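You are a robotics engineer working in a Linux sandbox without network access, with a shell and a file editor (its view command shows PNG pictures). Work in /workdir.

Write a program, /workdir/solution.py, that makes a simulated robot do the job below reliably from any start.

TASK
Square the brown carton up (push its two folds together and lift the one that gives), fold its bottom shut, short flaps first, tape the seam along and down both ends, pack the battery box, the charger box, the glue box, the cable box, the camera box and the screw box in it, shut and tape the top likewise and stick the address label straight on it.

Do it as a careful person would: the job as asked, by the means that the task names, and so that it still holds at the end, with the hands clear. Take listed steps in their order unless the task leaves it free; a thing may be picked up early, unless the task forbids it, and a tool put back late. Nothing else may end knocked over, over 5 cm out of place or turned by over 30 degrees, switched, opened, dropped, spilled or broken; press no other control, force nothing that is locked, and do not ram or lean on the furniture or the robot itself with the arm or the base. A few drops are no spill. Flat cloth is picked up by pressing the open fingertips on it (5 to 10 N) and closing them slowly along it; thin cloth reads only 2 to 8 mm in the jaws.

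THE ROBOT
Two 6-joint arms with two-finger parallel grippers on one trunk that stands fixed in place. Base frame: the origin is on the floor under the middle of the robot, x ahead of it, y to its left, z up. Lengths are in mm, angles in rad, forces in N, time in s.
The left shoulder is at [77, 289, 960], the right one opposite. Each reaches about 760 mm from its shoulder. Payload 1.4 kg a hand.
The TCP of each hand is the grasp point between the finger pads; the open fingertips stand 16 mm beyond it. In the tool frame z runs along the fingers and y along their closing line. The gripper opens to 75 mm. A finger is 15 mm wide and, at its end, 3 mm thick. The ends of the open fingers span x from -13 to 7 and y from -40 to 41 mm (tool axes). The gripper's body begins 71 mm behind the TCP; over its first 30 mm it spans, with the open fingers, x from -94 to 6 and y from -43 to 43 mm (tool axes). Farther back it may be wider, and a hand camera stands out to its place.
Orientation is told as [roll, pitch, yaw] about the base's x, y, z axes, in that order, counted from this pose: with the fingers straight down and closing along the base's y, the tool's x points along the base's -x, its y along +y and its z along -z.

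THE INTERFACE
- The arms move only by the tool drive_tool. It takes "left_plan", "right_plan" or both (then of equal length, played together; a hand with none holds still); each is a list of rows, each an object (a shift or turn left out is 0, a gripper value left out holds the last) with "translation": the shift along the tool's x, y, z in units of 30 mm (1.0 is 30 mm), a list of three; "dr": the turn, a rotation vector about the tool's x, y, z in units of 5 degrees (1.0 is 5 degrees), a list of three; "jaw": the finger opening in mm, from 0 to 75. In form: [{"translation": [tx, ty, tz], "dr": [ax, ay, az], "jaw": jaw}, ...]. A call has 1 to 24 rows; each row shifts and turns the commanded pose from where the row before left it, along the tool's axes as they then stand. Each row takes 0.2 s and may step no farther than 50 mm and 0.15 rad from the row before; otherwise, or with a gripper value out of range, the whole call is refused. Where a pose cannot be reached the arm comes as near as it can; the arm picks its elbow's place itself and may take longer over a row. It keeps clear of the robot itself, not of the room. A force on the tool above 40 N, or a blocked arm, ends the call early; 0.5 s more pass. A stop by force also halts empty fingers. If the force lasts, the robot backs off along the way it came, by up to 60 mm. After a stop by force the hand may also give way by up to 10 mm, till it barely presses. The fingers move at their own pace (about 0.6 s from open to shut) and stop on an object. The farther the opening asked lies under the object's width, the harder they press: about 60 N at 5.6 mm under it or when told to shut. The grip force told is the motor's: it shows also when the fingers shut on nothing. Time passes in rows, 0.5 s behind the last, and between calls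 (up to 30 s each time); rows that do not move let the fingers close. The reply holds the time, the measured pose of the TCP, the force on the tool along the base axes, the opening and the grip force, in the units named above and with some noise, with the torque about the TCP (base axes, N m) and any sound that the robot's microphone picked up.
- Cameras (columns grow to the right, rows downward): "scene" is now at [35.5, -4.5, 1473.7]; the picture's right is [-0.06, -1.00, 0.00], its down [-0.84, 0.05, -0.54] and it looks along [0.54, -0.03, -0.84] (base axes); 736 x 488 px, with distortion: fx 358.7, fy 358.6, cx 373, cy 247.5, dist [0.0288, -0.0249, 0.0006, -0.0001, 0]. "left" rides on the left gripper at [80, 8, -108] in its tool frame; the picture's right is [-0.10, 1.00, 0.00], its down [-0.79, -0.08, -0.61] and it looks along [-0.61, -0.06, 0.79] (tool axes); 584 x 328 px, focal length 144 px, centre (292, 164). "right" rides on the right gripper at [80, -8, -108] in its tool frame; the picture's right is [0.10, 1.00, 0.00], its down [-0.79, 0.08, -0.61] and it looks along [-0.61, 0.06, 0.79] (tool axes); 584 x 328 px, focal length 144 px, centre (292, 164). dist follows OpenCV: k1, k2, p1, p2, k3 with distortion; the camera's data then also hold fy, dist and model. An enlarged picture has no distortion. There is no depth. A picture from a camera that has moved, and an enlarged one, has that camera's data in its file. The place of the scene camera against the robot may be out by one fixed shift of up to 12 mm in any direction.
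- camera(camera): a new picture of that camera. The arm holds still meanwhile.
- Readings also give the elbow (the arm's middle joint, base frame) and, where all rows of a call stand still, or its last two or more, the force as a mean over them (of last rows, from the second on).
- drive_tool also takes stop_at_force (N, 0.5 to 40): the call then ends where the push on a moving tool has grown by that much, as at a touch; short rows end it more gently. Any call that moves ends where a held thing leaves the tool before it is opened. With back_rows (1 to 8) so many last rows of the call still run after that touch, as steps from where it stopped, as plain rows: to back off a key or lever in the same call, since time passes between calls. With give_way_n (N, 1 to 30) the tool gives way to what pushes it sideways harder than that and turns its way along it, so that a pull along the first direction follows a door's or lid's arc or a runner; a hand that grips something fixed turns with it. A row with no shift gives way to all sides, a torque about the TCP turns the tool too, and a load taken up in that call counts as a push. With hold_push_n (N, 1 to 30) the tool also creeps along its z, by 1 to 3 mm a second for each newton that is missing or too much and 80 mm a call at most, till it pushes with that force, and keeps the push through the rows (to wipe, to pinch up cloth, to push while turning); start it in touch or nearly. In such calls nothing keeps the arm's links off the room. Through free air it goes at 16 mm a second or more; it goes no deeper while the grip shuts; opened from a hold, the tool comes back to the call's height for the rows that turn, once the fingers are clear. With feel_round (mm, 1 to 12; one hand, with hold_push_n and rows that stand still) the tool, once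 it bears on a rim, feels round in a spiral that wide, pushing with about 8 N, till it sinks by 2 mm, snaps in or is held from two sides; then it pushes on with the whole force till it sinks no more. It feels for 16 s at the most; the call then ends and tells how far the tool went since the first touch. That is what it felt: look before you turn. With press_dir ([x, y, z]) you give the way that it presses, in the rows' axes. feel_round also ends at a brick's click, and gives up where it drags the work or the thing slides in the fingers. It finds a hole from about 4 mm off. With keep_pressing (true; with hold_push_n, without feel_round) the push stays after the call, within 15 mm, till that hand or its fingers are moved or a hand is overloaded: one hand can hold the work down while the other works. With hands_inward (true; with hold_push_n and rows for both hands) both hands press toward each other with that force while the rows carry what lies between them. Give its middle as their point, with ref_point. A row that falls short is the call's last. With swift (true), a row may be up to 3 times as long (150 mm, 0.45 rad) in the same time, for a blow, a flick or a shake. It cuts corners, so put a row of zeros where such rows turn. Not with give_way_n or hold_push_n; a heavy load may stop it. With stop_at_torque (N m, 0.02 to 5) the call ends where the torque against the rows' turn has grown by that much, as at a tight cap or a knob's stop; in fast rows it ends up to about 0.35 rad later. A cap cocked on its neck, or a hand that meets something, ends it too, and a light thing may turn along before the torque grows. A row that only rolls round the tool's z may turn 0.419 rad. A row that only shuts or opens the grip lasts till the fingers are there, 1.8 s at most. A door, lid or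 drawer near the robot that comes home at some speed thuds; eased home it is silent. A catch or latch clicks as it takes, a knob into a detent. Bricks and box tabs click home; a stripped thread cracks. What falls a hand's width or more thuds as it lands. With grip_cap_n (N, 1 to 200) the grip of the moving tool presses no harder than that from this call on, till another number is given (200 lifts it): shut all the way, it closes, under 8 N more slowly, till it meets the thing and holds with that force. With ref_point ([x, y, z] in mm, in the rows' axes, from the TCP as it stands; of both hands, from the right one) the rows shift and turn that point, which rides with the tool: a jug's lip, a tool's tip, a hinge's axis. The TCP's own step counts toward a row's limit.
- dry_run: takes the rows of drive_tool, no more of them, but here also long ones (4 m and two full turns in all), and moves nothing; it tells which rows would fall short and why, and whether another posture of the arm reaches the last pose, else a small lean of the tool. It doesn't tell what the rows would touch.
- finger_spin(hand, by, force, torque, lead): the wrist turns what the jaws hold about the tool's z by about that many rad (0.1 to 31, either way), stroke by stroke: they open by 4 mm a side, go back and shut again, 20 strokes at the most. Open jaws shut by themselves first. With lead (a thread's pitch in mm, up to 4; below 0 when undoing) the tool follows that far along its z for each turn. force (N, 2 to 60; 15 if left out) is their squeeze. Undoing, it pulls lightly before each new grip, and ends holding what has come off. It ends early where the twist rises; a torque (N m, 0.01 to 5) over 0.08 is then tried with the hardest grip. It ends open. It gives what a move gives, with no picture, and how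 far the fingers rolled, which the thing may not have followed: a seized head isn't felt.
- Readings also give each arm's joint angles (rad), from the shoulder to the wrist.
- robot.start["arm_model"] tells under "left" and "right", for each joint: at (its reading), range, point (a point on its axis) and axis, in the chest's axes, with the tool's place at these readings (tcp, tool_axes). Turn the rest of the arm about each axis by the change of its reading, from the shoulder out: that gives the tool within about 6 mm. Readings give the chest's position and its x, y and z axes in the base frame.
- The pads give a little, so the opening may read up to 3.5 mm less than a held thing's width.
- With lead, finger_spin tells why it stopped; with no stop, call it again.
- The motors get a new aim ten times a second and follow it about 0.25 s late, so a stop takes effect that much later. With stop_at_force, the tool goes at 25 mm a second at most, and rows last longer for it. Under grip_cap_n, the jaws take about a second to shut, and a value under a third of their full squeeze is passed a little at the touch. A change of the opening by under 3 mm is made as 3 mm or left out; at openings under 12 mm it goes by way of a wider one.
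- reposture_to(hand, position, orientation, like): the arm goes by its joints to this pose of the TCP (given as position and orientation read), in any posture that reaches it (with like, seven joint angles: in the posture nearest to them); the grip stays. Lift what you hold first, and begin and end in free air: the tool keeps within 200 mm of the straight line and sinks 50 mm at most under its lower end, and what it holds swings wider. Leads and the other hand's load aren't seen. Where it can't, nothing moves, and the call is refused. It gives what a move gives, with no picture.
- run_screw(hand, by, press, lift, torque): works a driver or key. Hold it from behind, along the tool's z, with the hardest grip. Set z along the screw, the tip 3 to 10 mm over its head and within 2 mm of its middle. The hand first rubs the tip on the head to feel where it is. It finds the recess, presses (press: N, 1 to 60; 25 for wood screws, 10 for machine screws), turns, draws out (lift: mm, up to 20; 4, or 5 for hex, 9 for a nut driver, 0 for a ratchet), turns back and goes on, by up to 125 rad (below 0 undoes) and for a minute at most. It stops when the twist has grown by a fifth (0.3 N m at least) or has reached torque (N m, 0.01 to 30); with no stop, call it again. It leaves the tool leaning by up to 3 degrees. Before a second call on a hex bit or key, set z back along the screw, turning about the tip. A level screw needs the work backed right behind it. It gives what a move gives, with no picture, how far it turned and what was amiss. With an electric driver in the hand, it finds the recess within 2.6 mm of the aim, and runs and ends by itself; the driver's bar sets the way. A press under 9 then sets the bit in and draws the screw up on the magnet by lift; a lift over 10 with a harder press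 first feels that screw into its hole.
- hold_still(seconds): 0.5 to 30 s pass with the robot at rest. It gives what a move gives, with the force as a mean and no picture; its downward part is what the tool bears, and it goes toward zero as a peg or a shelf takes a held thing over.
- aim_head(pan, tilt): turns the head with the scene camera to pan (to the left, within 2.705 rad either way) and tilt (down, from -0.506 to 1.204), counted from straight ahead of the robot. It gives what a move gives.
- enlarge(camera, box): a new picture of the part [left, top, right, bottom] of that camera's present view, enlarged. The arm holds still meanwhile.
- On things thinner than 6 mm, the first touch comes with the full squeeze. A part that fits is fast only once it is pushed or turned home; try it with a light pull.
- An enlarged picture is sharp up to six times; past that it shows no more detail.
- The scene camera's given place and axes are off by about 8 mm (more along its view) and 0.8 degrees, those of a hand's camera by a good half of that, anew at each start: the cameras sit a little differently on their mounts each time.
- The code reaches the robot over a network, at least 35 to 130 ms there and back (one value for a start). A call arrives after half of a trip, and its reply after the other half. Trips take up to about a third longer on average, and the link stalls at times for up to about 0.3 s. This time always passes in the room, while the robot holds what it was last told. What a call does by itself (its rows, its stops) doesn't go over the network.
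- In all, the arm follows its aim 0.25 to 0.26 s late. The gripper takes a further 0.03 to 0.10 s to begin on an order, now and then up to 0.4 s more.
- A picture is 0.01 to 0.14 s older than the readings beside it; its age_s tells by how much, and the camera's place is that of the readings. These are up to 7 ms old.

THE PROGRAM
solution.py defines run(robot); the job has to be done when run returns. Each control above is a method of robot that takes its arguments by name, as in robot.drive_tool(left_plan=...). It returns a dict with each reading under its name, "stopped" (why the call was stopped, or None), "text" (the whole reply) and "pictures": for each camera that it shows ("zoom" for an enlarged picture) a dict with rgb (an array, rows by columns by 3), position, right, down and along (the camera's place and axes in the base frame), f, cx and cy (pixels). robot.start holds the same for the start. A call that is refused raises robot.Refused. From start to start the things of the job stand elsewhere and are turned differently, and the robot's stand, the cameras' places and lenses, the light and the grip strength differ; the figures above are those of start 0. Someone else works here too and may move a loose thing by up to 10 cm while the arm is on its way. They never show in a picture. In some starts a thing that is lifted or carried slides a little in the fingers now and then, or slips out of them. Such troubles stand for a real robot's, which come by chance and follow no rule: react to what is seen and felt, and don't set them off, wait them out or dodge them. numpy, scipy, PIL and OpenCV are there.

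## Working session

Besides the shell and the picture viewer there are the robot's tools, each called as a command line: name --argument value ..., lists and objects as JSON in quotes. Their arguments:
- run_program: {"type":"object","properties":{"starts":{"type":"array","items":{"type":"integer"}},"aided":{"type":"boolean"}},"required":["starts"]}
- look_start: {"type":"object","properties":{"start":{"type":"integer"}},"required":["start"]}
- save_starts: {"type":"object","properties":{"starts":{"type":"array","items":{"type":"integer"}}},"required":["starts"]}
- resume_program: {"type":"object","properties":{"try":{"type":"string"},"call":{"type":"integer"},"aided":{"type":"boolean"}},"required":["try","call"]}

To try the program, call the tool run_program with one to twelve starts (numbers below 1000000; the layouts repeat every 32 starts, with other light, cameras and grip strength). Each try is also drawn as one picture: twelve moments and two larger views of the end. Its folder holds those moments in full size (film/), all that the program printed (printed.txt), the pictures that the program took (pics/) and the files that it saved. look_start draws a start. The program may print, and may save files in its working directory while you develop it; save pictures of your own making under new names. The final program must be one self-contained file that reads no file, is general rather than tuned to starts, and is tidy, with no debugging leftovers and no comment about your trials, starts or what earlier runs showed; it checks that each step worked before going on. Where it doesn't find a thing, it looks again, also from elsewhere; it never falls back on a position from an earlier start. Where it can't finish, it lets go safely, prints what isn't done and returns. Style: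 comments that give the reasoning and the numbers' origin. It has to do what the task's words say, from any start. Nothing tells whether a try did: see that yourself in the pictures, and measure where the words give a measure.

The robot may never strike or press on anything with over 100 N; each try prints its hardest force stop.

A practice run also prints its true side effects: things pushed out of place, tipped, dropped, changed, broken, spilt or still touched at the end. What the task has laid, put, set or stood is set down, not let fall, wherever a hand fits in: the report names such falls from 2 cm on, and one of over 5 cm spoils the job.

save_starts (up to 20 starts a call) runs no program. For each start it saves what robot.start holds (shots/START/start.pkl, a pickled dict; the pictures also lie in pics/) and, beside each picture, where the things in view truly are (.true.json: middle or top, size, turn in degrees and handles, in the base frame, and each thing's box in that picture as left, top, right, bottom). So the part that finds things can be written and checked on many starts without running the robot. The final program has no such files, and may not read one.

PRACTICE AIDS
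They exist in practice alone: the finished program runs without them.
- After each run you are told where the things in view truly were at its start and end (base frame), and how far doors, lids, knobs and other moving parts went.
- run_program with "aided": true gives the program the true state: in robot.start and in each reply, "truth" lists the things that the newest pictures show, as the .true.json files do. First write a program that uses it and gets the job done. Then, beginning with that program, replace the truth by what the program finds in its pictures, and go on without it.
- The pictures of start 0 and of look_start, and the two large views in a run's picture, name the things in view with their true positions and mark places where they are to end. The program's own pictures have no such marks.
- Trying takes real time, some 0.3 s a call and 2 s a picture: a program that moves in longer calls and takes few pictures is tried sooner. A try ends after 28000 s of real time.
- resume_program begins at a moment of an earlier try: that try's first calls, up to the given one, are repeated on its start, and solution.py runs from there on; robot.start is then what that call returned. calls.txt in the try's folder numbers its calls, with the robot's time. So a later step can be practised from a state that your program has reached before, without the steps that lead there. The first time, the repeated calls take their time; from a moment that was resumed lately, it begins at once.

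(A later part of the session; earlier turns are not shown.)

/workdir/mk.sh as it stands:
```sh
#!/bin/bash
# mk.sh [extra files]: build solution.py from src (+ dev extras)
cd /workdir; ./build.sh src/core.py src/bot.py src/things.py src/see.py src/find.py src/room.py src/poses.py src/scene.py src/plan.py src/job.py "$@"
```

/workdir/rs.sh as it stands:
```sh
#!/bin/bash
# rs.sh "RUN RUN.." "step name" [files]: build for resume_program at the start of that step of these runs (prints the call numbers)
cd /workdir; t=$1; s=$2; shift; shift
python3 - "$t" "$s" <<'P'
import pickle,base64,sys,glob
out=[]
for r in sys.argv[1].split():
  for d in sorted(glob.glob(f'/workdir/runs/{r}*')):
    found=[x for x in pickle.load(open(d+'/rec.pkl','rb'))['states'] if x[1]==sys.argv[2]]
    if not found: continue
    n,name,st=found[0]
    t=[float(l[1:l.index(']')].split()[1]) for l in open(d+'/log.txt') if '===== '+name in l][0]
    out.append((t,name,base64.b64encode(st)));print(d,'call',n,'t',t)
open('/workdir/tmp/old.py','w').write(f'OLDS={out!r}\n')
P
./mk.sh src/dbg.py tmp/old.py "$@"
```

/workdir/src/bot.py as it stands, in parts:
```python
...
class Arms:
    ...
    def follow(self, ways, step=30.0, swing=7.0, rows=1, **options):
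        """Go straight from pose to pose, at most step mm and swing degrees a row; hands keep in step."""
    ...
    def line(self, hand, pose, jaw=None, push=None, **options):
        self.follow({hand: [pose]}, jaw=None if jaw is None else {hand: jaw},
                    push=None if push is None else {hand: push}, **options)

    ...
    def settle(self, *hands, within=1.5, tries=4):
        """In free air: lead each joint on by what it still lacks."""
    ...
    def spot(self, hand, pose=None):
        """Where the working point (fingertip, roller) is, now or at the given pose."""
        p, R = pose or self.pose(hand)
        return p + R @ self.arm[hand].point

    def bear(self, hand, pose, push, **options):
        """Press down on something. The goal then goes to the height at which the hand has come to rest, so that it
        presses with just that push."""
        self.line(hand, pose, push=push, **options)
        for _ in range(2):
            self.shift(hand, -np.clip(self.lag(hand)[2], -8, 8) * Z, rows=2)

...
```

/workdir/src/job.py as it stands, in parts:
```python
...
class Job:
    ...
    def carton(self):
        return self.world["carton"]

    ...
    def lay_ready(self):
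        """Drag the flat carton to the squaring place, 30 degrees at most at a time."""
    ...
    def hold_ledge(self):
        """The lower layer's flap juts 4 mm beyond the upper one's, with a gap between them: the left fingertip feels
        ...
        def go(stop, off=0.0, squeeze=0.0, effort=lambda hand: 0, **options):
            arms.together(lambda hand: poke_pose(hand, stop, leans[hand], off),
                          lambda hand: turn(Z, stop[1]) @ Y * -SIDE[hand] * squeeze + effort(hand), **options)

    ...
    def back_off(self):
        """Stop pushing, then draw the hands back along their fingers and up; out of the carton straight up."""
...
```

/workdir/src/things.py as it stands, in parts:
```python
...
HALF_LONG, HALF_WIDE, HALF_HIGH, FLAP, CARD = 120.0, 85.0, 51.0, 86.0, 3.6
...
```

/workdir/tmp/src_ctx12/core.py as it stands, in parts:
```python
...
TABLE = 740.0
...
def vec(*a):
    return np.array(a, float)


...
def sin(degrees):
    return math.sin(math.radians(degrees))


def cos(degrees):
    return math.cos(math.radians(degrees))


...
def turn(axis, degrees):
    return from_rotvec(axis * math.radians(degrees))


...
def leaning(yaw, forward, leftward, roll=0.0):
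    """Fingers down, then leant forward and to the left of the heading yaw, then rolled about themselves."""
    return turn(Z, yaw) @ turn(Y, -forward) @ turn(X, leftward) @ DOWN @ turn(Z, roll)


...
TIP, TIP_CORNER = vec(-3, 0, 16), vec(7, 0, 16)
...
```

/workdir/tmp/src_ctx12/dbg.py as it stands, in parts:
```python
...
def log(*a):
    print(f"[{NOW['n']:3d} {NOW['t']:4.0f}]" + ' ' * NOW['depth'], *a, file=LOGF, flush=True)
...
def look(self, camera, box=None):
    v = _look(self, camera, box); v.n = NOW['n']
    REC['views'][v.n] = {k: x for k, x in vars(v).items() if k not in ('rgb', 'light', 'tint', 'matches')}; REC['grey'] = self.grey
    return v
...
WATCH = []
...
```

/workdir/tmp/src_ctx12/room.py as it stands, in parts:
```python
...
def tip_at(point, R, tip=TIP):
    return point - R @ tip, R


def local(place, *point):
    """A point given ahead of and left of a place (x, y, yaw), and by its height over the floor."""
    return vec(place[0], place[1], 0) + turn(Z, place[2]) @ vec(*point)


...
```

View /workdir/tmp/t.png

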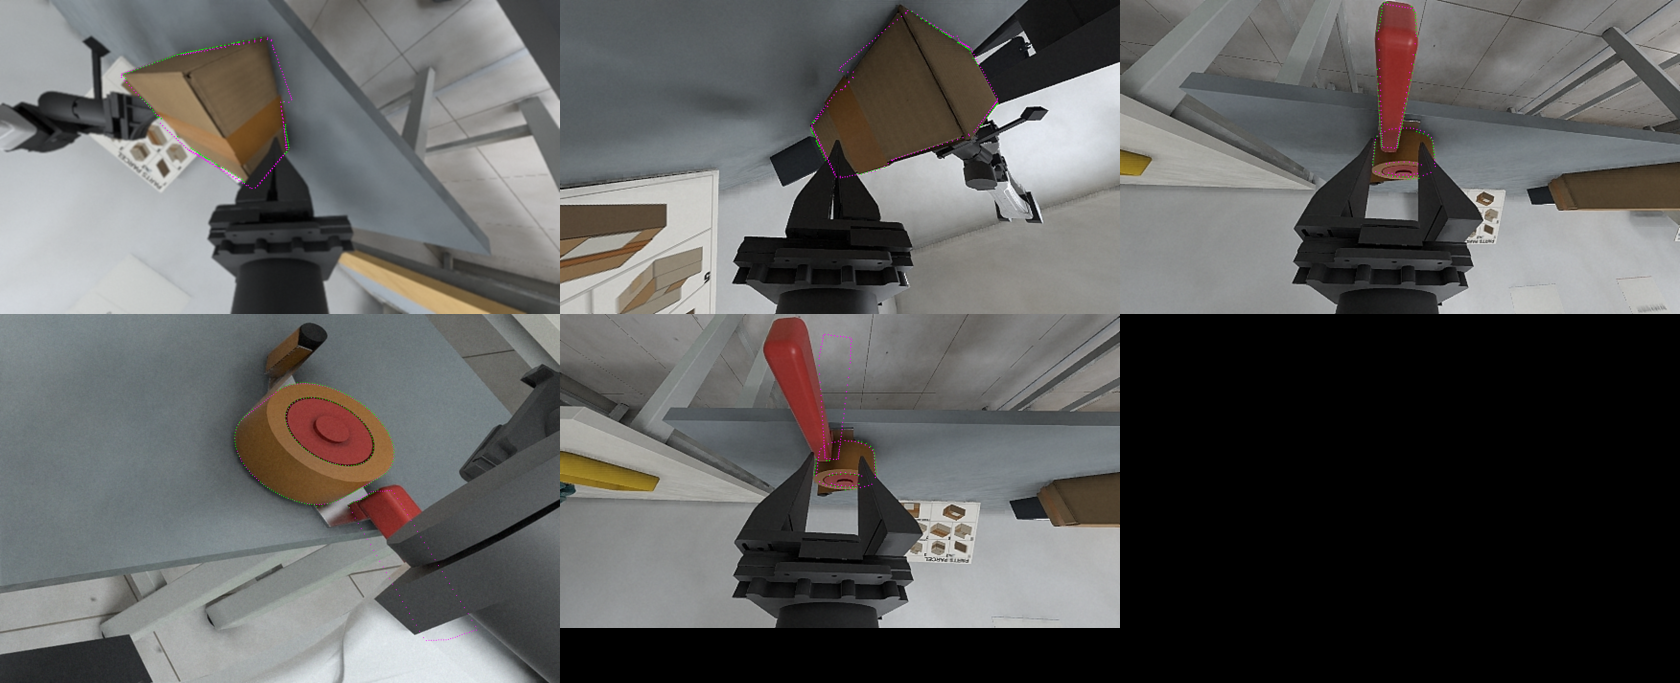

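```bash
cd /workdir && cat src/see.py
```

```text
# ---------------------------------------------------------------- seeing

# Share of red and of blue in each material, after dividing by the table's grey; that takes out the
# camera's colour cast and the light. The white things are told by their brightness instead.
TINTS = {"card": (0.29, -0.29), "battery": (-0.19, -0.08), "glue": (0.03, 0.23), "cable": (-0.33, 0.39),
         "camera": (0.68, -0.37), "screw": (0.43, -0.58), "red": (0.72, -0.39), "tape": (0.5, -0.46)}

# How large the unknown errors may be (mm, degrees). The scene camera: shift and turn. An arm: the zeros
# of its joints and a shift. A hand's camera: shift and turn on its mount.
ERRORS = {"scene": vec(12, 12, 12, 0.8, 0.8, 0.8),
          **{hand: vec(0.4, 0.4, 0.7, 2.5, 1.3, 2, 10, 4, 3) for hand in HANDS},
          **{hand + " camera": vec(3, 3, 7, 0.3, 0.3, 0.3) for hand in HANDS}}


def moved(pose, error):
    """A pose shifted and turned along its own axes."""
    return pose[0] + pose[1] @ error[:3], pose[1] @ from_rotvec(np.radians(error[3:]))


def gun_in_hand(slip):
    """The gun's pose in the tool frame, after it has slipped so much from the taping grip."""
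    return compose(moved((np.zeros(3), np.eye(3)), slip), inverse(TAPE_GRIP))


def lookup(image, pixels):
    """The image between its pixels (whose middles lie at half numbers); NaN outside."""
    flat = (pixels.reshape(-1, pixels.shape[-2], 2) - 0.5).astype(np.float32)
    found = cv2.remap(image, flat[..., 0], flat[..., 1], cv2.INTER_LINEAR, borderValue=(np.nan,) * 4)
    return found.reshape(pixels.shape[:-1] + image.shape[2:])


class View:
    """One picture, and where things fall in it. world holds the states of things and the errors."""

    def __init__(self, picture, camera, reading):
        self.name, self.rgb = camera, picture["rgb"].astype(np.float32)
        self.pose = np.array(picture["position"]), np.column_stack([picture[k] for k in ("right", "down", "along")])
        self.focal, self.centre = vec(picture["f"], picture.get("fy", picture["f"])), vec(picture["cx"], picture["cy"])
        self.dist = picture.get("dist", np.zeros(5))
        self.q = {hand: read_joints(reading, hand) for hand in HANDS}
        if camera in HANDS:
            p, R = read_pose(reading, camera)
            self.mount = R.T @ (self.pose[0] - p), R.T @ self.pose[1]

    def camera(self, world):
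        if self.name not in HANDS:
            return moved(self.pose, world["scene"])
        return moved(compose(self.tool(self.name, world), self.mount), world[self.name + " camera"])

    def tool(self, hand, world):
        p, R = pose_for(hand, self.q[hand] + np.radians(world[hand][:6]))
        return p + world[hand][6:], R

    def shape(self, name, world):
        if name == "fingers":
            return finger_shape(self.tool(self.name, world))
        if name == "slip":
            return gun_shape(compose(self.tool("right", world), gun_in_hand(world["slip"])))
        return shape_of(name, *world[name])

    def pixels(self, points, world):
        """NaN for points behind the lens."""
        p, axes = self.camera(world)
        seen = (points - p) @ axes
        flat = seen[..., :2] / np.where(seen[..., 2:] > 15, seen[..., 2:], np.nan)
        k1, k2, p1, p2, k3 = self.dist
        r2 = np.minimum((flat ** 2).sum(-1, keepdims=True), 2.0)
        skew = 2 * (flat @ vec(p2, p1))[..., None] * flat + r2 * vec(p2, p1)
        return (flat * (1 + r2 * (k1 + r2 * (k2 + r2 * k3))) + skew) * self.focal + self.centre

    def table_grey(self, world):
        """The commonest colour among the nearly neutral ones where the table must be."""
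        spots = np.array([[(x, y, TABLE) for x in range(360, 700, 8)] for y in range(-560, 320, 8)])
        colours = lookup(self.rgb, np.nan_to_num(self.pixels(spots, world), nan=-9)).reshape(-1, 3)
        colours = colours[np.ptp(colours, axis=1) < 0.25 * colours.mean(1)]
        grey = np.median(colours, axis=0)
        return np.median(colours[np.abs(colours / grey - 1).max(1) < 0.3], axis=0)

    def balance(self, grey):
        relative = cv2.GaussianBlur(self.rgb, (0, 0), 0.6) / grey.astype(np.float32)
        self.light = relative.mean(2)
        self.tint = (relative[..., ::2] - self.light[..., None]) / (self.light[..., None] + 0.02)
        self.matches = {}

    def hide(self, balls, world):
        """Leave out what these balls cover."""
        p, axes = self.camera(world)
        radii = (balls[:, 3] + 8) * self.focal[0] / ((balls[:, :3] - p) @ axes[:, 2])
        cover = np.zeros(self.light.shape, np.uint8)
        for middle, radius in zip(self.pixels(balls[:, :3], world), radii):
            if np.all(np.abs(middle) < 5000):
                cv2.circle(cover, tuple(map(int, middle)), int(radius), 1, -1)
        self.light[cover > 0] = self.tint[cover > 0] = np.nan

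    def match(self, material):
        """1 where the picture has that material's colour, 0 on the table; NaN on the black gripper."""
        if material not in self.matches:
            if material == "red":
                # Red and blue together are short of green: that tells the gun's hub from its orange roll.
                like = np.clip((self.tint.sum(2) - 0.07) / 0.2, 0, 1) * (self.tint[..., 0] > 0.2)
            elif material in TINTS:
                tint = np.float32(TINTS[material])
                like = np.clip(1 - np.linalg.norm(self.tint - tint, axis=2) / np.linalg.norm(tint), 0, 0.8) / 0.8
                like[self.light < 0.27] = np.nan
            elif material == "black":
                like = np.clip((0.85 - self.light) / 0.5, 0, 1)
            else:
                # White is about 1.6 times as bright as what lies round it, in a shadow too.
                like = np.log(np.clip(self.light, 0.5, 2)) / math.log(1.6)
            self.matches[material] = like.astype(np.float32)
        return self.matches[material]

    def likeliest(self, material):
        """Its match, but only where no material of a truly different colour fits better."""
        if material == "white":
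            return np.clip((self.light - 1.1) / 0.45, 0, 1) * (np.linalg.norm(self.tint, axis=2) < 0.2)
        off = {other: np.linalg.norm(self.tint - np.float32(tint), axis=2) for other, tint in TINTS.items()}
        return np.nan_to_num(self.match(material)) * (off[material] < np.min(list(off.values()), axis=0) + 0.04)

    def outline(self, shape, world):
        """Points on the silhouette of a shape made of convex parts: their weights on the shape's corners,
        their pixels, the outward normals and the part that each belongs to."""
        corners = self.pixels(np.vstack([points for _, points in shape]), world)
        cover, rows, first = np.zeros(self.rgb.shape[:2], np.uint8), [], 0
        materials = [material for material, _ in shape]
        for part, (material, points) in enumerate(shape):
            own = corners[first:first + len(points)]
            if np.all(np.abs(own) < 5000):
                hull = first + cv2.convexHull(own.astype(np.float32), returnPoints=False)[:, 0]
                cv2.fillConvexPoly(cover, np.round((corners[hull] - 0.5) * 16).astype(np.int32), 1 + materials.index(material), shift=4)
                for a, b in zip(hull, np.roll(hull, -1)):
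                    step = corners[b] - corners[a]
                    count = min(int(np.linalg.norm(step) / 3), 24)
                    rows += [(a, b, (k + 0.5) / count, *unit(vec(step[1], -step[0])), part) for k in range(count)]
            first += len(points)
        rows = np.array(rows).reshape(-1, 6)
        mix = np.eye(first)[rows[:, 0].astype(int)] * (1 - rows[:, 2:3]) + np.eye(first)[rows[:, 1].astype(int)] * rows[:, 2:3]
        at, normal = self.pixels(mix @ np.vstack([points for _, points in shape]), world), rows[:, 3:5]
        part = rows[:, 5].astype(int)
        outside = lookup(cover.astype(np.float32), (at + 2.5 * normal)[None])[0] if len(rows) else np.zeros(0)
        free = np.abs(outside - [1 + materials.index(materials[k]) for k in part]) > 0.9
        return mix[free], at[free], normal[free], part[free]

    def contrast(self, shape, part, at, normal):
        """How much more like its part's material the picture is just inside each point than just outside."""
        found = np.full(at.shape[:-1], np.nan, np.float32)
        for material in {material for material, _ in shape}:
            own = np.array([shape[k][0] == material for k in part], bool)
            if own.any():
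                image, here, across = self.match(material), at[:, own], normal[own]
                found[:, own] = sum(lookup(image, here - d * across) - lookup(image, here + d * across) for d in (0.7, 1.8)) / 2
        return found

    def edges(self, shape, world, play):
        """Where the silhouette truly is: shifted as a whole by up to play mm, then point by point across.
        Gives the corner weights, normals and pixels of the points found, and how many could be expected."""
        mix, at, normal, part = self.outline(shape, world)
        if len(at) < 8:
            return mix[:0], normal[:0], at[:0], len(at)
        p, axes = self.camera(world)
        reach_px = min(play * self.focal[0] / max((shape[0][1].mean(0) - p) @ axes[:, 2], 60), 90)
        if reach_px > 4:
            steps = np.linspace(-reach_px, reach_px, 2 * int(reach_px / 2) + 1)
            shifts, few = np.array(list(itertools.product(steps, steps))), slice(None, None, 1 + len(at) // 120)
            score = np.nan_to_num(self.contrast(shape, part[few], at[few] + shifts[:, None], normal[few])).mean(1)
            at = at + shifts[np.argmax(score * (1 - 0.15 * np.linalg.norm(shifts, axis=1) / reach_px))]
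        across = np.arange(-1, 1.01, 1 / 12) * np.clip(reach_px / 2, 3, 12)
        strength = self.contrast(shape, part, at + across[:, None, None] * normal, normal)
        lit, strength = np.isfinite(strength[len(across) // 2]), np.nan_to_num(strength)
        best = strength.argmax(0)
        peak = np.maximum(strength - 0.6 * strength.max(0), 0) * (np.abs(across[:, None] - across[best]) < 2.5)
        good = (strength.max(0) > 0.3) & (best > 0) & (best < len(across) - 1)
        offset = (across @ peak)[good] / peak.sum(0)[good]
        return mix[good], normal[good], at[good] + offset[:, None] * normal[good], max(np.sum(lit | good), len(at) / 3)


def fit(world, views, names, free, plays):
    """Adjust the free entries of world, each within about the given spreads, till the named shapes' silhouettes
    lie on the pictures' edges; once for each of the narrowing plays. Gives the share of the outline in view that
    was found."""
    spread = np.concatenate([np.pad(free[key], (0, len(world[key]) - len(free[key]))) for key in free])
    expected = np.concatenate([world[key] * (key not in ERRORS) for key in free])
    state = np.concatenate([world[key] for key in free])
    cuts, loose = np.cumsum([len(world[key]) for key in free])[:-1], np.flatnonzero(spread)

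    def shapes(view, world):
        return [view.shape(name, world) for name in names if name != "fingers" or view.name in HANDS]

    def misses(state):
        trial = {**world, **dict(zip(free, np.split(state, cuts)))}
        corners = [np.vstack([points for _, points in sum(shapes(view, trial), [])]) for view in views]
        return np.concatenate([((view.pixels(mix @ own, trial) - at) * normal).sum(1)
                               for view, own, (mix, normal, at) in zip(views, corners, targets)])

    for play in plays:
        found = [[view.edges(shape, world, play) for shape in shapes(view, world)] for view in views]
        targets = [(block_diag(*[f[0] for f in row]), *(np.vstack([f[k] for f in row]) for k in (1, 2))) for row in found]
        if sum(len(at) for _, _, at in targets) < 8:
            return 0.0
        for _ in range(3):
            miss = np.nan_to_num(misses(state), nan=99.0)
            slopes = np.nan_to_num([(misses(state + np.eye(len(state))[k] * 0.01) - miss) * 100 * spread[k] for k in loose]).T
            # Neighbouring points err together, so each counts as if it were 3 px unsure; outliers fade out.
            weight = 1 / (1 + (miss / max(0.7, 2 * np.median(np.abs(miss)))) ** 2) / 3 ** 2
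            slopes = np.where(miss[:, None] == 99.0, 0, slopes)
            pull = slopes.T @ (weight * miss) + (state - expected)[loose] / spread[loose]
            state[loose] -= spread[loose] * np.linalg.solve(slopes.T @ (weight[:, None] * slopes) + np.eye(len(loose)), pull)
        world.update(zip(free, np.split(state.copy(), cuts)))
    return float(np.sum(np.abs(miss) < 2) / sum(f[3] for row in found for f in row))
```

```bash
cd /workdir && for s in 4 6; do echo == $s; sed -n '/===== square the/,/===== turn its/p' runs/080_start$s/log.txt | grep -A22 '> hold_ledge' | grep 'FIT\|P\[ *[0-9-]* *[0-9-]* *-10\]\|r:.*P\[ *[0-9-]* *[0-9-]* *-[34]\]\|r:.*P\[ *-*[0-9] *[12] *[13]\]' | sed 's/ 0\.  *0\.  *0\.  *0\.  *0\.  *0\.  *0\.  *0\.  *0\. \]/]/; s/[fblr][bt]=-*[0-9]* //g' | tr -s ' ' | cut -c1-130; done
```

```text
== 4
[149 268] FIT carton 0.85 [149] [ 450. -107.9 7.4 2. ] | true inside [419.0, -109.0, 828.0] -82.0 lw=2 
[164 283] m5 l:[ 320 -139 739] lag[ 4 -1 5] P[ 2 0 -10] w0 
[198 356] FIT carton 0.84 [198] [450. -95.3 7.3 2. ] | true inside [419.0, -97.0, 828.0] -82.0 lw=2 
[212 371] m5 l:[ 321 -124 739] lag[ 3 -4 5] P[ 2 0 -10] w0 
[217 378] m4 r:[ 455 -404 740] lag[ 0 0 -2] P[ 0 0 -3] w0 
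[246 443] FIT carton 0.84 [246] [450.8 -94.8 7.5 2. ] | true inside [420.0, -96.0, 828.0] -82.0 lw=2 
[259 457] m5 l:[ 320 -121 739] lag[ 5 -7 5] P[ 2 0 -10] w0 
[264 464] m4 r:[ 457 -404 741] lag[-1 1 -2] P[ 0 0 -3] w0 
[265 468] m14 r:[ 452 -376 743] lag[ 2 -7 -2] P[-1 4 -3] w0 
[293 530] FIT carton 0.85 [293] [453.1 -96.7 7.2 2. ] | true inside [422.0, -98.0, 828.0] -82.0 lw=2 
[308 545] m5 l:[ 326 -130 740] lag[2 1 4] P[ 2 0 -10] w0 
== 6
[111 199] FIT carton 1.00 [111] [464.3 -75.1 -0.5 2. ] | true inside [429.0, -74.0, 828.0] -90.0 lw=2 rw=2 
[121 210] m5 l:[330 -83 737] lag[ 5 -7 5] P[ 2 0 -10] w0 
[126 217] m4 r:[ 427 -382 738] lag[1 0 0] P[ 0 0 -3] w0 
[127 220] m14 r:[ 427 -363 739] lag[ 0 2 -1] P[ 0 4 -3] w0 
[128 222] m5 r:[ 434 -358 764] lag[-5 3 -4] P[0 2 3] w0 
[129 225] m16 r:[ 433 -302 838] lag[-2 -9 -6] P[0 1 1] w0 
[130 225] FIT carton 0.34 [130] [439.8 -63.5 0.5 49.9 ] | true inside [436.0, -58.0, 829.0] -90.0 lw=2 rw=2 
[155 281] FIT carton 0.96 [155] [472.7 -74.7 -0.5 2. ] | true inside [437.0, -73.0, 828.0] -90.0 lw=2 rw=2 
[167 293] m5 l:[338 -83 736] lag[ 5 -6 6] P[ 2 0 -10] w0 
[170 299] m4 r:[ 435 -380 737] lag[ 0 -1 2] P[ 0 0 -3] w0 
[171 302] m14 r:[ 439 -362 739] lag[-4 2 -2] P[ 0 4 -3] w0 
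[172 304] m5 r:[ 442 -359 762] lag[-5 4 -4] P[0 2 3] w0 
[173 308] m16 r:[ 438 -301 835] lag[ 1 -9 -5] P[0 1 1] w0 
[174 308] FIT carton 0.34 [174] [445.5 -52.6 -0.3 47.9 ] | true inside [444.0, -47.0, 828.0] -90.0 lw=2 rw=2 
[199 363] FIT carton 0.74 [199] [473.3 -72.4 0.5 2. ] | true inside [438.0, -72.0, 828.0] -89.0 lw=2 rw=2 
[209 374] m5 l:[341 -86 737] lag[ 4 -4 4] P[ 2 0 -10] w0 
[214 380] m4 r:[ 442 -383 737] lag[0 4 1] P[ 0 0 -3] w0 
[215 384] m14 r:[ 441 -361 739] lag[ 0 2 -1] P[ 0 4 -3] w0 
[216 386] m5 r:[ 448 -356 765] lag[-6 3 -7] P[0 2 3] w0 
[217 389] m16 r:[ 455 -319 836] lag[-11 11 -5] P[0 1 1] w0 
[218 389] FIT carton 0.99 [218] [474.6 -64.2 3. 37.5 ] | true inside [442.0, -64.0, 828.0] -87.0 lw=37 rw=37 
```

```bash
cd /workdir && sed -n '/^\[149 /,/^\[176 /p' runs/080_start4/log.txt | grep -v FIT | tr -s ' ' | cut -c1-90; echo; sed -n '/^\[111 /,/^\[127 /p' runs/080_start6/log.txt | grep -v FIT| tr -s ' ' | cut -c1-90; grep 'FIT 0' runs/080_start4/log.txt | tail -1 | cut -c1-420;  grep -A1 PLAN runs/080_start4/log.txt | tail -1 | cut -c1-100; grep 'FIT carton' runs/080_start4/log.txt | sed -n '/^\[1[789]/p;/^\[2/p' | sed 's/ 0\.  *0\.  *0\.  *0\.  *0\.  *0\.  *0\.  *0\.  *0\. \]/]/; s/[fblr][bt]=-*[0-9]* //g' | tr -s ' ' | cut -c1-130 | head -14
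```

```text
[150 269] m3 l:[ 301 -142 749] lag[ 2 -1 1] P[0 0 0] w0 
[151 270] m1 l:[ 302 -140 747] lag[ 2 -3 3] P[0 0 0] w0 
[152 271] m1 l:[ 302 -142 748] lag[ 1 -1 2] P[0 0 0] w0 
[153 272] m1 l:[ 305 -144 752] lag[-2 1 -2] P[0 0 0] w0 
[154 272] m1 l:[ 303 -145 751] lag[ 0 2 -1] P[0 0 0] w0 
[155 274] m4 l:[ 302 -146 742] lag[ 1 3 -7] P[0 0 0] w0 
[156 275] m4 l:[ 304 -143 743] lag[3 0 4] P[0 0 0] w0 
[157 276] m1 l:[ 310 -145 751] lag[-2 2 -3] P[0 0 0] w0 
[158 277] m1 l:[ 305 -143 747] lag[2 0 1] P[0 0 0] w0 
[159 278] m1 l:[ 308 -141 747] lag[ 0 -2 1] P[0 0 0] w0 
[160 279] m5 l:[ 325 -139 747] lag[-1 -1 1] P[0 0 0] w0 
[161 280] m1 l:[ 325 -139 747] lag[-1 -1 0] P[0 0 0] w0 
[162 281] m1 l:[ 325 -140 747] lag[-1 -1 1] P[0 0 0] w0 
[163 282] m1 l:[ 324 -143 748] lag[ 0 3 -1] P[0 0 0] w0 
[164 283] m5 l:[ 320 -139 739] lag[ 4 -1 5] P[ 2 0 -10] w0 
[165 286] m13 r:[ 457 -417 769] lag[-2 1 2] P[0 0 0] w0 
[166 287] m2 r:[ 454 -415 750] lag[ 2 -1 1] P[0 0 0] w0 
[167 288] m1 r:[ 456 -418 750] lag[-1 2 2] P[0 0 0] w0 
[168 289] m1 r:[ 456 -414 749] lag[-1 -2 3] P[0 0 0] w0 
[169 290] m4 r:[ 457 -417 740] lag[-1 1 -2] P[ 0 0 -3] w0 
[170 294] m14 r:[ 454 -393 742] lag[-2 -3 -2] P[-1 4 -3] w0 
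[171 295] m5 r:[ 450 -376 778] lag[ 3 -14 -17] P[0 2 3] w0 
[172 299] m16 r:[ 446 -337 843] lag[ 3 -9 -9] P[0 1 1] w0 
[174 303] m18 r:[ 453 -394 749] lag[ 0 -3 -3] P[0 0 0] w0 
[174 303] EXC square_once Failed('the right fold did not give')
[174 303] > back_off
[175 305] m3 l:[ 320 -140 742] lag[-1 1 -3] P[0 0 0] w0 r:[ 454 -393 750] lag[-1 -1 -2] P[
[176 306] m6 l:[ 301 -140 808] lag[-2 4 -4] P[0 0 0] w0 

[112 200] m3 l:[314 -88 749] lag[ 1 -2 1] P[0 0 0] w0 
[113 201] m1 l:[315 -89 751] lag[-1 -1 -1] P[0 0 0] w0 
[114 202] m4 l:[315 -90 739] lag[-1 0 -4] P[0 0 0] w0 
[115 203] m3 l:[318 -88 742] lag[ 1 -2 3] P[0 0 0] w0 
[116 204] m1 l:[318 -89 745] lag[ 0 -1 0] P[0 0 0] w0 
[117 206] m5 l:[334 -90 746] lag[ 1 0 -1] P[0 0 0] w0 
[118 206] m1 l:[335 -90 745] lag[0 0 0] P[0 0 0] w0 
[119 207] m1 l:[337 -90 746] lag[-2 0 -1] P[0 0 0] w0 
[120 208] m1 l:[336 -90 746] lag[ 0 0 -1] P[0 0 0] w0 
[121 210] m5 l:[330 -83 737] lag[ 5 -7 5] P[ 2 0 -10] w0 
[122 213] m12 r:[ 428 -379 771] lag[-1 -2 0] P[0 0 0] w0 
[123 214] m2 r:[ 429 -380 752] lag[-2 -1 -1] P[0 0 0] w0 
[124 214] m1 r:[ 426 -379 750] lag[ 1 -2 2] P[0 0 0] w0 
[125 215] m1 r:[ 427 -380 749] lag[ 1 -2 2] P[0 0 0] w0 
[126 217] m4 r:[ 427 -382 738] lag[1 0 0] P[ 0 0 -3] w0 
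[127 220] m14 r:[ 427 -363 739] lag[ 0 2 -1] P[ 0 4 -3] w0 
[ 42   76]  FIT 0.82 cpu 2.5 {'scene': array([  6.7,  -1.3, -14.7,   0.1,   0.4,  -0.4]), 'left': array([-0.1,  0.2,  0.2,  0. , -1.7, -0.4, -1.2,  1.8,  0.1]), 'right': array([-0.1,  0.1,  0.8,  2.8,  1.2, -3.2,  6.3,  0.3, -1.7]), 'left camera': array([-0.3,  7.1,  5.7,  0.2, -0.3, -0.2]), 'right camera': array([-5.5, -1.6,  4.7,  0. ,  0.3,  0.1])}
[ 42   76] carton [ 518.1 -224.    -0.5] inside [484.0, -221.0, 828.0] -90.0 bb=0 
[173 299] FIT carton 0.31 [173] [448.2 -92.5 6.1 59.5 ] | true inside [419.0, -87.0, 828.0] -85.0 lw=2 
[181 319] FIT carton 0.99 [181] [453.7 -85.9 4.9 2. ] | true inside [419.0, -87.0, 828.0] -85.0 
[195 348] FIT carton 0.99 [195] [453.7 -94.1 7.6 2. ] | true inside [419.0, -97.0, 828.0] -82.0 
[198 356] FIT carton 0.84 [198] [450. -95.3 7.3 2. ] | true inside [419.0, -97.0, 828.0] -82.0 lw=2 
[221 386] FIT carton 0.23 [221] [446.2 -79.6 5.6 35.5 ] | true inside [418.0, -79.0, 828.0] -84.0 lw=2 
[229 406] FIT carton 0.99 [229] [453.2 -77. 6. 2. ] | true inside [418.0, -79.0, 828.0] -84.0 
[243 435] FIT carton 1.00 [243] [454.8 -92.9 7.8 2. ] | true inside [420.0, -96.0, 828.0] -82.0 
[246 443] FIT carton 0.84 [246] [450.8 -94.8 7.5 2. ] | true inside [420.0, -96.0, 828.0] -82.0 lw=2 
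[268 473] FIT carton 0.35 [268] [429.6 -78.5 6.7 56.1 ] | true inside [420.0, -75.0, 828.0] -84.0 lw=2 
[276 493] FIT carton 0.99 [276] [454.7 -73.8 5.5 2. ] | true inside [420.0, -75.0, 828.0] -84.0 
[290 522] FIT carton 0.98 [290] [456.6 -94.9 7.5 2. ] | true inside [422.0, -98.0, 828.0] -82.0 
[293 530] FIT carton 0.85 [293] [453.1 -96.7 7.2 2. ] | true inside [422.0, -98.0, 828.0] -82.0 lw=2 
```

```bash
cd /workdir && grep -n '^TIP\|TIP_CORNER =' src/core.py; cat > tmp/x_w.py <<'E'
def square_up(self):
    global LEDGE_PUSH
    arms, scene = self.arms, self.scene
    res = {}
    for rep in range(4):
      for var in ((0, 0, 40, 3, 4, -286), (75, 0, 47, 2.5, 3, -284), (75, 10, 47, 2.5, 3, -284)):
        jaw, fwd, lean, down, side, depth = var
        LEDGE_PUSH = vec(2, -2, -12)
        log('VAR', var)
        try:
            self.lay_ready(); self.hold_ledge(); scene.look('scene')
            place, K = self.carton[:3], turn(Z, self.carton[2]); y0 = TRUTH['inside']['top'][1]
            R = leaning(place[2], fwd, lean); tip = TIP + (0, -39 * (jaw > 0), 0); arms.arm['right'].point = tip
            def pose(y, z): return tip_at(local(place, -35, y, z), R, tip)
            scene.go('right', pose(-306, TABLE + 32), jaw=jaw, but=['carton'])
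            arms.line('right', pose(-306, TABLE + 12), step=10); arms.settle('right', within=2, tries=2)
            arms.line('right', pose(-306, TABLE - 1), push=-down * Z, step=4)
            table = arms.spot('right')[2]
            arms.line('right', pose(depth, table), push=K @ vec(0, side, -down), step=1.5)
            a = TRUTH['left wall']['now']; y1 = TRUTH['inside']['top'][1]
            arms.follow({'right': [tip_at(local(place, -35, -HALF_LONG - 172 * cos(an), table + 2 + 172 * sin(an)) + R[:, 2] * ((8 if jaw else 4) + an), R, tip) for an in (3, 6, 10)]},
                        push={'right': K @ vec(0, sin(40), cos(10)) * (2 if jaw else 3)}, step=6)
            b = TRUTH['left wall']['now']
            res.setdefault(var, []).append((round(a, 1), round(b), y1 - y0, TRUTH['inside']['top'][1] - y0))
            arms.line('right', pose(-296, table + 3), push=0 * Z, step=5)
            arms.line('right', pose(-315, TABLE + 14), step=8)
        except Failed as e:
            res.setdefault(var, []).append(str(e)[30:100])
        self.back_off()
    for k, v in res.items(): print(k, v)
Job.square_up = square_up
STOP_AFTER = 'square the carton up'
Job.return_gun = lambda self: None
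_run2 = run
def run(robot):
    import builtins
    p = builtins.print
    globals()['print'] = lambda *a, **k: None if str(a[0]).startswith('Not done') else p(*a, **k)
    _run2(robot)
E
./rs.sh "080" "square the carton up" tmp/x_w.py
```

```text
78:TIP, TIP_CORNER = vec(-3, 0, 16), vec(7, 0, 16)
/workdir/runs/080_start1 call 126 t 194.0
/workdir/runs/080_start3 call 119 t 190.0
/workdir/runs/080_start4 call 116 t 190.0
/workdir/runs/080_start5 call 139 t 210.0
/workdir/runs/080_start6 call 91 t 154.0
/workdir/runs/080_start7 call 114 t 184.0
```

resume_program --try "runs/080_start4" --call 116 --aided true

```text
start 4: the program ran to its end; ended at 524 s after 154 calls; force stops 0; side effects: none; picture: runs/081_start4/film.png
truly, at the start (base frame, mm): battery box middle [385.0, -65.0, 749.0], turned 2.0 degrees; brown carton inside top [484.0, -221.0, 828.0], turned -90.0 degrees; charger box middle [469.0, -19.0, 757.0], turned 85.0 degrees; glue box middle [373.0, 155.0, 753.0], turned 14.0 degrees; cable box middle [545.0, -24.0, 752.0], turned 69.0 degrees; camera box middle [480.0, 163.0, 751.0], turned -36.0 degrees; screw box middle [622.0, 127.0, 750.0], turned 40.0 degrees; address label middle [665.0, 0.0, 815.0], turned -90.0 degrees; brown carton front bottom flap middle [435.0, -221.0, 742.0], turned to 0.0 degrees (shut 90.0, open 0.0); brown carton left bottom flap middle [439.0, -186.0, 749.0], turned to 0.0 degrees (shut 90.0, open 0.0); brown carton back bottom flap middle [435.0, -391.0, 752.0], turned to 0.0 degrees (shut 90.0, open 0.0); brown carton left wall middle [529.0, -186.0, 749.0], turned to 2.0 degrees (shut 90.0, open 0.0); brown carton back wall middle [528.0, -391.0, 752.0], turned to 178.0 degrees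 (shut 90.0, open 0.0); brown carton left top flap middle [619.0, -186.0, 749.0], turned to 0.0 degrees (shut 90.0, open 0.0); brown carton front top flap middle [623.0, -221.0, 742.0], turned to 0.0 degrees (shut 90.0, open 0.0); brown carton back top flap middle [622.0, -391.0, 752.0], turned to 0.0 degrees (shut 90.0, open 0.0)
truly, at the end (base frame, mm): brown carton middle [443.0, -233.0, 742.0], turned -98.0 degrees; battery box middle [490.0, 264.0, 749.0], turned -46.0 degrees; brown carton inside top [399.0, -226.0, 828.0], turned -98.0 degrees; charger box middle [319.0, 278.0, 757.0], turned -90.0 degrees; glue box middle [373.0, 155.0, 753.0], turned 14.0 degrees; cable box middle [393.0, 266.0, 752.0], turned 93.0 degrees; camera box middle [480.0, 163.0, 751.0], turned -36.0 degrees; screw box middle [563.0, 191.0, 750.0], turned 91.0 degrees; address label middle [665.0, 0.0, 815.0], turned -90.0 degrees; brown carton back bottom flap middle [326.0, -388.0, 752.0], turned to 0.0 degrees (shut 90.0, open 0.0); brown carton back wall middle [419.0, -401.0, 752.0], turned to 178.0 degrees (shut 90.0, open 0.0); brown carton front bottom flap middle [350.0, -220.0, 742.0], turned to 0.1 degrees (shut 90.0, open 0.0); brown carton back top flap middle [512.0, -414.0, 752.0], turned to 0.0 degrees (shut 90.0, open 0.0)
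truly, parts that move: brown carton front bottom flap turns from 90 (shut) to 0 (open) degrees: 0 at the start, 0 to 0.1 on the way, 0.1 at the end; brown carton left bottom flap turns from 90 (shut) to 0 (open) degrees: 0 at the start, 0 to 0 on the way, 0 at the end; brown carton back bottom flap turns from 90 (shut) to 0 (open) degrees: 0 at the start, 0 to 0 on the way, 0 at the end; brown carton left wall turns from 90 (shut) to 0 (open) degrees: 2 at the start, 2 to 2 on the way, 2 at the end; brown carton back wall turns from 90 (shut) to 0 (open) degrees: 178 at the start, 178 to 178 on the way, 178 at the end; brown carton left top flap turns from 90 (shut) to 0 (open) degrees: 0 at the start, 0 to 0 on the way, 0 at the end; brown carton front top flap turns from 90 (shut) to 0 (open) degrees: 0 at the start, 0 to 0.1 on the way, 0.1 at the end; brown carton back top flap turns from 90 (shut) to 0 (open) degrees: 0 at the start, 0 to 0 on the way, 0 at the end
square the carton up: a move was cut short (row 1 (row 1: the arm would meet the robot's body; short by 10.0 mm and 0.0 rad))
backing off: a move was cut short (row 1 (row 1: the arm would meet the robot's body; short by 14.0 mm and 0.017 rad))
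(0, 0, 40, 3, 4, -286) ['', '', '', '']
(75, 0, 47, 2.5, 3, -284) ['', '', '', '']
(75, 10, 47, 2.5, 3, -284) ['', '', '', '']
```

resume_program --try "runs/080_start6" --call 91 --aided true

```text
start 6: the program ran to its end; ended at 818 s after 406 calls; force stops 0; side effects: none; picture: runs/082_start6/film.png
truly, at the start (base frame, mm): battery box middle [377.0, 176.0, 749.0], turned -175.0 degrees; brown carton inside top [395.0, -55.0, 828.0], turned -90.0 degrees; charger box middle [277.0, 219.0, 757.0], turned 88.0 degrees; glue box middle [316.0, 311.0, 753.0], turned 32.0 degrees; cable box middle [499.0, 123.0, 752.0], turned 109.0 degrees; camera box middle [470.0, 236.0, 751.0], turned 79.0 degrees; screw box middle [525.0, 360.0, 750.0], turned -80.0 degrees; address label middle [615.0, 200.0, 815.0], turned -90.0 degrees; brown carton front bottom flap middle [346.0, -55.0, 742.0], turned to 0.0 degrees (shut 90.0, open 0.0); brown carton left bottom flap middle [350.0, -20.0, 749.0], turned to 0.0 degrees (shut 90.0, open 0.0); brown carton back bottom flap middle [346.0, -225.0, 752.0], turned to 0.0 degrees (shut 90.0, open 0.0); brown carton left wall middle [440.0, -20.0, 749.0], turned to 2.0 degrees (shut 90.0, open 0.0); brown carton back wall middle [440.0, -225.0, 752.0], turned to 178.0 degrees (shut 90.0, open 0.0); brown carton left top flap middle [530.0, -20.0, 749.0], turned to 0.0 degrees (shut 90.0, open 0.0); brown carton back top flap middle [534.0, -225.0, 752.0], turned to 0.0 degrees (shut 90.0, open 0.0); label feeder middle [641.0, 200.0, 777.0], turned -90.0 degrees
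truly, at the end (base frame, mm): brown carton middle [490.0, -72.0, 742.0], turned -90.0 degrees; battery box middle [377.0, 176.0, 749.0], turned -175.0 degrees; brown carton inside top [445.0, -72.0, 829.0], turned -90.0 degrees; charger box middle [274.0, 452.0, 757.0], turned -90.0 degrees; glue box middle [316.0, 311.0, 753.0], turned 32.0 degrees; cable box middle [349.0, 452.0, 752.0], turned 90.0 degrees; camera box middle [470.0, 236.0, 751.0], turned 79.0 degrees; screw box middle [525.0, 360.0, 750.0], turned -80.0 degrees; address label middle [615.0, 200.0, 815.0], turned -90.0 degrees; red tape gun middle [459.0, -572.0, 769.0], turned 20.0 degrees; brown carton right bottom flap middle [398.0, -276.0, 745.0], turned to -0.0 degrees (shut 90.0, open 0.0)
truly, parts that move: brown carton front bottom flap turns from 90 (shut) to 0 (open) degrees: 0 at the start, -0.1 to 0.1 on the way, -0.1 at the end; brown carton left bottom flap turns from 90 (shut) to 0 (open) degrees: 0 at the start, 0 to 0.3 on the way, 0.3 at the end; brown carton back bottom flap turns from 90 (shut) to 0 (open) degrees: 0 at the start, 0 to 0.4 on the way, 0.4 at the end; brown carton left wall turns from 90 (shut) to 0 (open) degrees: 2 at the start, 2 to 10.3 on the way, 2 at the end; brown carton back wall turns from 90 (shut) to 0 (open) degrees: 178 at the start, 169.7 to 178 on the way, 178 at the end; brown carton left top flap turns from 90 (shut) to 0 (open) degrees: 0 at the start, 0 to 0.1 on the way, 0.1 at the end; brown carton back top flap turns from 90 (shut) to 0 (open) degrees: 0 at the start, 0 to 0.3 on the way, 0.3 at the end; brown carton right wall turns from 90 (shut) to 0 (open) degrees: 2 at the start, 2 to 10.3 on the way, 2 at the end
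(0, 0, 40, 3, 4, -286) [(2.0, 10, -1.0, 0.0), (2.0, 9, 0.0, 0.0), (2.0, 2, 10.0, 19.0), (2.0, 10, 0.0, 0.0)]
(75, 0, 47, 2.5, 3, -284) [(2.0, 2, 0.0, 0.0), (2.0, 2, 0.0, 0.0), (2.0, 2, 0.0, 0.0), (2.0, 2, 0.0, 0.0)]
(75, 10, 47, 2.5, 3, -284) [(2.0, 2, 10.0, 24.0), (2.0, 8, 0.0, 0.0), (2.1, 10, 0.0, 0.0), (2.0, 9, 0.0, 1.0)]
```

```bash
cd /workdir && head -30 runs/081_start4/log.txt | tr -s ' ' | cut -c1-150 | sed -n '4,26p'; grep -v ' l:\|> ' runs/082_start6/log.txt | grep -A14 'VAR (75' | sed 's/ 0\.  *0\.  *0\.  *0\.  *0\.  *0\.  *0\.  *0\.  *0\. \]/]/; s/[fblr][bt]=-*[0-9]* //g' | tr -s ' ' | cut -c1-110 | grep 'VAR\|P\[ *-*[0-9]* *-*[0-9]* *-*[1-9]\]\|lw=' | head -24
```

```text
[ 2 191] VAR (0, 0, 40, 3, 4, -286)
[ 5 196] m13 l:[233 413 844] lag[0 0 0] P[0 0 0] w0 
[ 5 196] > back_off
[ 6 197] m3 l:[233 413 844] lag[0 0 0] P[0 0 0] w0 r:[ 140 -557 985] lag[0 0 0] P[0 0 0] w0 
[ 9 200] m6 l:[230 410 845] lag[0 0 0] P[0 0 0] w0 
[ 9 200] EXC back_off Failed("a move was cut short (row 1 (row 1: the arm would meet the robot's body; short by 10.0 mm and 0.0 rad))")
[ 9 200] > back_off
[ 10 201] m3 l:[230 410 845] lag[0 0 0] P[0 0 0] w0 r:[ 140 -557 985] lag[0 0 0] P[0 0 0] w0 
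[ 13 203] m6 l:[230 410 845] lag[0 0 0] P[0 0 0] w0 
[ 13 203] EXC back_off Failed("a move was cut short (row 1 (row 1: the arm would meet the robot's body; short by 14.0 mm and 0.017 rad))")
[ 13 203] VAR (0, 0, 40, 3, 4, -286)
[ 14 205] m6 l:[152 542 985] lag[ 0 0 -1] P[0 0 0] w0 
[ 15 205] FIT carton 0.14 [15] [ 386.2 -210.8 0.1 2. 0. 0. 0. 0. 0. 0. 0. 0. 0. ] | true inside [484.0, -221.0, 828.0] -90.0 bb=0 rb=-0 
[ 18 206] FIT carton 0.95 [18] [ 547.3 -210.3 0.1 2. 0. 0. 0. 0. 0. 0. 0. 0. 0. ] | true inside [484.0, -221.0, 828.0] -90.0 bb=0 rb=-0 
[ 19 206] > slide_flat [ 455. -220. -8.]
[ 20 213] m24 l:[594 237 889] lag[ -57 -383 -107] P[0 0 0] w0 
[ 21 217] m13 l:[ 535 -150 784] lag[ 2 4 -2] P[0 0 0] w0 
[ 22 220] m16 r:[ 560 -443 782] lag[-2 -2 0] P[0 0 0] w0 
[ 23 222] m2 l:[ 535 -150 761] lag[ 2 4 -2] P[0 0 0] w0 r:[ 558 -443 760] lag[ 0 -2 0] P[0 0 0] w0 
[ 24 223] m3 l:[ 533 -148 749] lag[ 4 2 -2] P[ 0 0 -4] w0 r:[ 556 -443 752] lag[ 2 -2 -5] P[ 0 0 -4] w0 
[ 25 227] m17 l:[ 455 -153 748] lag[-6 -4 -1] P[ 0 0 -4] w0 r:[ 458 -453 760] lag[-27 1 -13] P[ 0 0 -4] w0 
[ 26 228] m4 l:[ 452 -154 748] lag[-7 -6 -1] P[ 0 0 -4] w0 r:[ 439 -455 761] lag[-30 4 -14] P[ 0 0 -4] w0 
[ 27 229] m2 l:[ 450 -154 747] lag[-7 -8 0] P[ 0 0 -4] w0 r:[ 430 -453 761] lag[-28 6 -14] P[ 0 0 -4] w0 
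[ 45 230] VAR (75, 0, 47, 2.5, 3, -284)
[ 52 247] FIT carton 0.65 [52] [469.6 -75.9 -0.8 2. ] | true inside [434.0, -76.0, 829.0] -90.0 rw=2 lw=2 
[ 70 266] m4 r:[ 428 -380 736] lag[ 2 -2 3] P[ 0 0 -2] w75 
[ 71 270] m15 r:[ 432 -363 737] lag[-1 3 -1] P[ 0 3 -2] w75 
[ 72 272] m5 r:[ 432 -357 757] lag[-1 5 -2] P[0 1 2] w75 
[ 77 279] VAR (75, 10, 47, 2.5, 3, -284)
[ 84 296] FIT carton 0.80 [84] [465.4 -77.8 -0.7 2. ] | true inside [435.0, -76.0, 829.0] -90.0 rw=2 lw=2 
[100 314] m4 r:[ 430 -385 738] lag[-3 2 1] P[ 0 0 -2] w75 
[101 317] m15 r:[ 429 -356 739] lag[-2 -5 -1] P[ 0 3 -2] w75 
[102 319] m5 r:[ 427 -346 763] lag[ 3 -8 -5] P[0 1 2] w75 
[107 326] VAR (0, 0, 40, 3, 4, -286)
[152 403] VAR (75, 0, 47, 2.5, 3, -284)
[159 420] FIT carton 0.91 [159] [474. -72.7 -1.4 2. ] | true inside [439.0, -71.0, 829.0] -90.0 rw=2 lw=2 
[175 438] m4 r:[ 433 -378 735] lag[-1 0 4] P[ 0 0 -2] w74 
[176 441] m15 r:[ 437 -358 737] lag[-5 2 -1] P[ 0 3 -2] w74 
[177 443] m5 r:[ 436 -352 758] lag[-3 4 -3] P[0 1 2] w74 
[182 450] VAR (75, 10, 47, 2.5, 3, -284)
[189 467] FIT carton 0.95 [189] [475.2 -72.3 -1.5 2. ] | true inside [440.0, -71.0, 829.0] -91.0 rw=2 lw=2 
[201 482] m4 r:[ 433 -378 737] lag[0 1 2] P[ 0 0 -2] w75 
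[202 485] m15 r:[ 434 -360 739] lag[-1 4 -1] P[ 0 3 -2] w75 
[203 487] m5 r:[ 434 -357 756] lag[1 9 2] P[0 1 2] w75 
[208 495] VAR (0, 0, 40, 3, 4, -286)
[240 543] VAR (75, 0, 47, 2.5, 3, -284)
[261 589] FIT carton 1.00 [261] [472.2 -74.2 -0.5 2. ] | true inside [437.0, -73.0, 828.0] -90.0 rw=2 lw=2 
```

```bash
cd /workdir && python3 - <<'E'
s=open('tmp/x_w.py').read()
s=s.replace("range(4)","range(2)").replace("((0, 0, 40, 3, 4, -286), (75, 0, 47, 2.5, 3, -284), (75, 10, 47, 2.5, 3, -284))","((75, 0, 47, 2.5, 3, -284), (75, 0, 47, 2.5, 3, -276), (0, 0, 40, 3, 4, -286))")
s=s.replace("            a = TRUTH['left wall']","            scene.look('right'); scene.look('scene', [400, 200, 560, 306]); scene.look('scene')\n            a = TRUTH['left wall']")
s=s.replace("            b = TRUTH['left wall']['now']","            b = TRUTH['left wall']['now']; scene.look('right'); scene.look('scene')")
s=s.replace("    res = {}","    res = {}; WATCH[:] = [lambda arms: str([(k, TRUTH[k]['centre'], TRUTH[k]['now']) for k in ('back wall',) if k in TRUTH])]")
open('tmp/x_w.py','w').write(s)
E
./rs.sh "080" "square the carton up" tmp/x_w.py >/dev/null
```

```text
(no output)
```

resume_program --try "runs/080_start6" --call 91 --aided true

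```text
start 6: the program ran to its end; ended at 546 s after 263 calls; force stops 0; side effects: none; picture: runs/083_start6/film.png
truly, at the start (base frame, mm): battery box middle [377.0, 176.0, 749.0], turned -175.0 degrees; brown carton inside top [395.0, -55.0, 828.0], turned -90.0 degrees; charger box middle [277.0, 219.0, 757.0], turned 88.0 degrees; glue box middle [316.0, 311.0, 753.0], turned 32.0 degrees; cable box middle [499.0, 123.0, 752.0], turned 109.0 degrees; camera box middle [470.0, 236.0, 751.0], turned 79.0 degrees; screw box middle [525.0, 360.0, 750.0], turned -80.0 degrees; address label middle [615.0, 200.0, 815.0], turned -90.0 degrees; brown carton front bottom flap middle [346.0, -55.0, 742.0], turned to 0.0 degrees (shut 90.0, open 0.0); brown carton left bottom flap middle [350.0, -20.0, 749.0], turned to 0.0 degrees (shut 90.0, open 0.0); brown carton back bottom flap middle [346.0, -225.0, 752.0], turned to 0.0 degrees (shut 90.0, open 0.0); brown carton left wall middle [440.0, -20.0, 749.0], turned to 2.0 degrees (shut 90.0, open 0.0); brown carton back wall middle [440.0, -225.0, 752.0], turned to 178.0 degrees (shut 90.0, open 0.0); brown carton left top flap middle [530.0, -20.0, 749.0], turned to 0.0 degrees (shut 90.0, open 0.0); brown carton back top flap middle [534.0, -225.0, 752.0], turned to 0.0 degrees (shut 90.0, open 0.0); label feeder middle [641.0, 200.0, 777.0], turned -90.0 degrees
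truly, at the end (base frame, mm): battery box middle [377.0, 176.0, 749.0], turned -175.0 degrees; brown carton inside top [440.0, -74.0, 829.0], turned -90.0 degrees; charger box middle [274.0, 452.0, 757.0], turned -90.0 degrees; glue box middle [316.0, 311.0, 753.0], turned 32.0 degrees; cable box middle [349.0, 452.0, 752.0], turned 90.0 degrees; camera box middle [470.0, 236.0, 751.0], turned 79.0 degrees; screw box middle [525.0, 360.0, 750.0], turned -80.0 degrees; address label middle [615.0, 200.0, 815.0], turned -90.0 degrees; red tape gun middle [459.0, -572.0, 769.0], turned 20.0 degrees; brown carton right bottom flap middle [395.0, -279.0, 745.0], turned to -0.0 degrees (shut 90.0, open 0.0)
truly, parts that move: brown carton front bottom flap turns from 90 (shut) to 0 (open) degrees: 0 at the start, -0.1 to 0.1 on the way, -0.1 at the end; brown carton left bottom flap turns from 90 (shut) to 0 (open) degrees: 0 at the start, 0 to 0.1 on the way, 0 at the end; brown carton back bottom flap turns from 90 (shut) to 0 (open) degrees: 0 at the start, 0 to 0.2 on the way, 0.2 at the end; brown carton left wall turns from 90 (shut) to 0 (open) degrees: 2 at the start, 2 to 10.3 on the way, 2 at the end; brown carton back wall turns from 90 (shut) to 0 (open) degrees: 178 at the start, 169.7 to 178 on the way, 178 at the end; brown carton left top flap turns from 90 (shut) to 0 (open) degrees: 0 at the start, 0 to 0 on the way, 0 at the end; brown carton back top flap turns from 90 (shut) to 0 (open) degrees: 0 at the start, 0 to 0.2 on the way, 0.2 at the end; brown carton right wall turns from 90 (shut) to 0 (open) degrees: 2 at the start, 2 to 10.3 on the way, 2 at the end
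(75, 0, 47, 2.5, 3, -284) [(2.2, 10, 0.0, 0.0), (2.0, 2, 5.0, 18.0)]
(75, 0, 47, 2.5, 3, -276) [(2.0, 2, 14.0, 22.0), (2.8, 10, 0.0, 0.0)]
(0, 0, 40, 3, 4, -286) [(2.0, 10, 0.0, 0.0), (2.0, 10, 0.0, 0.0)]
```

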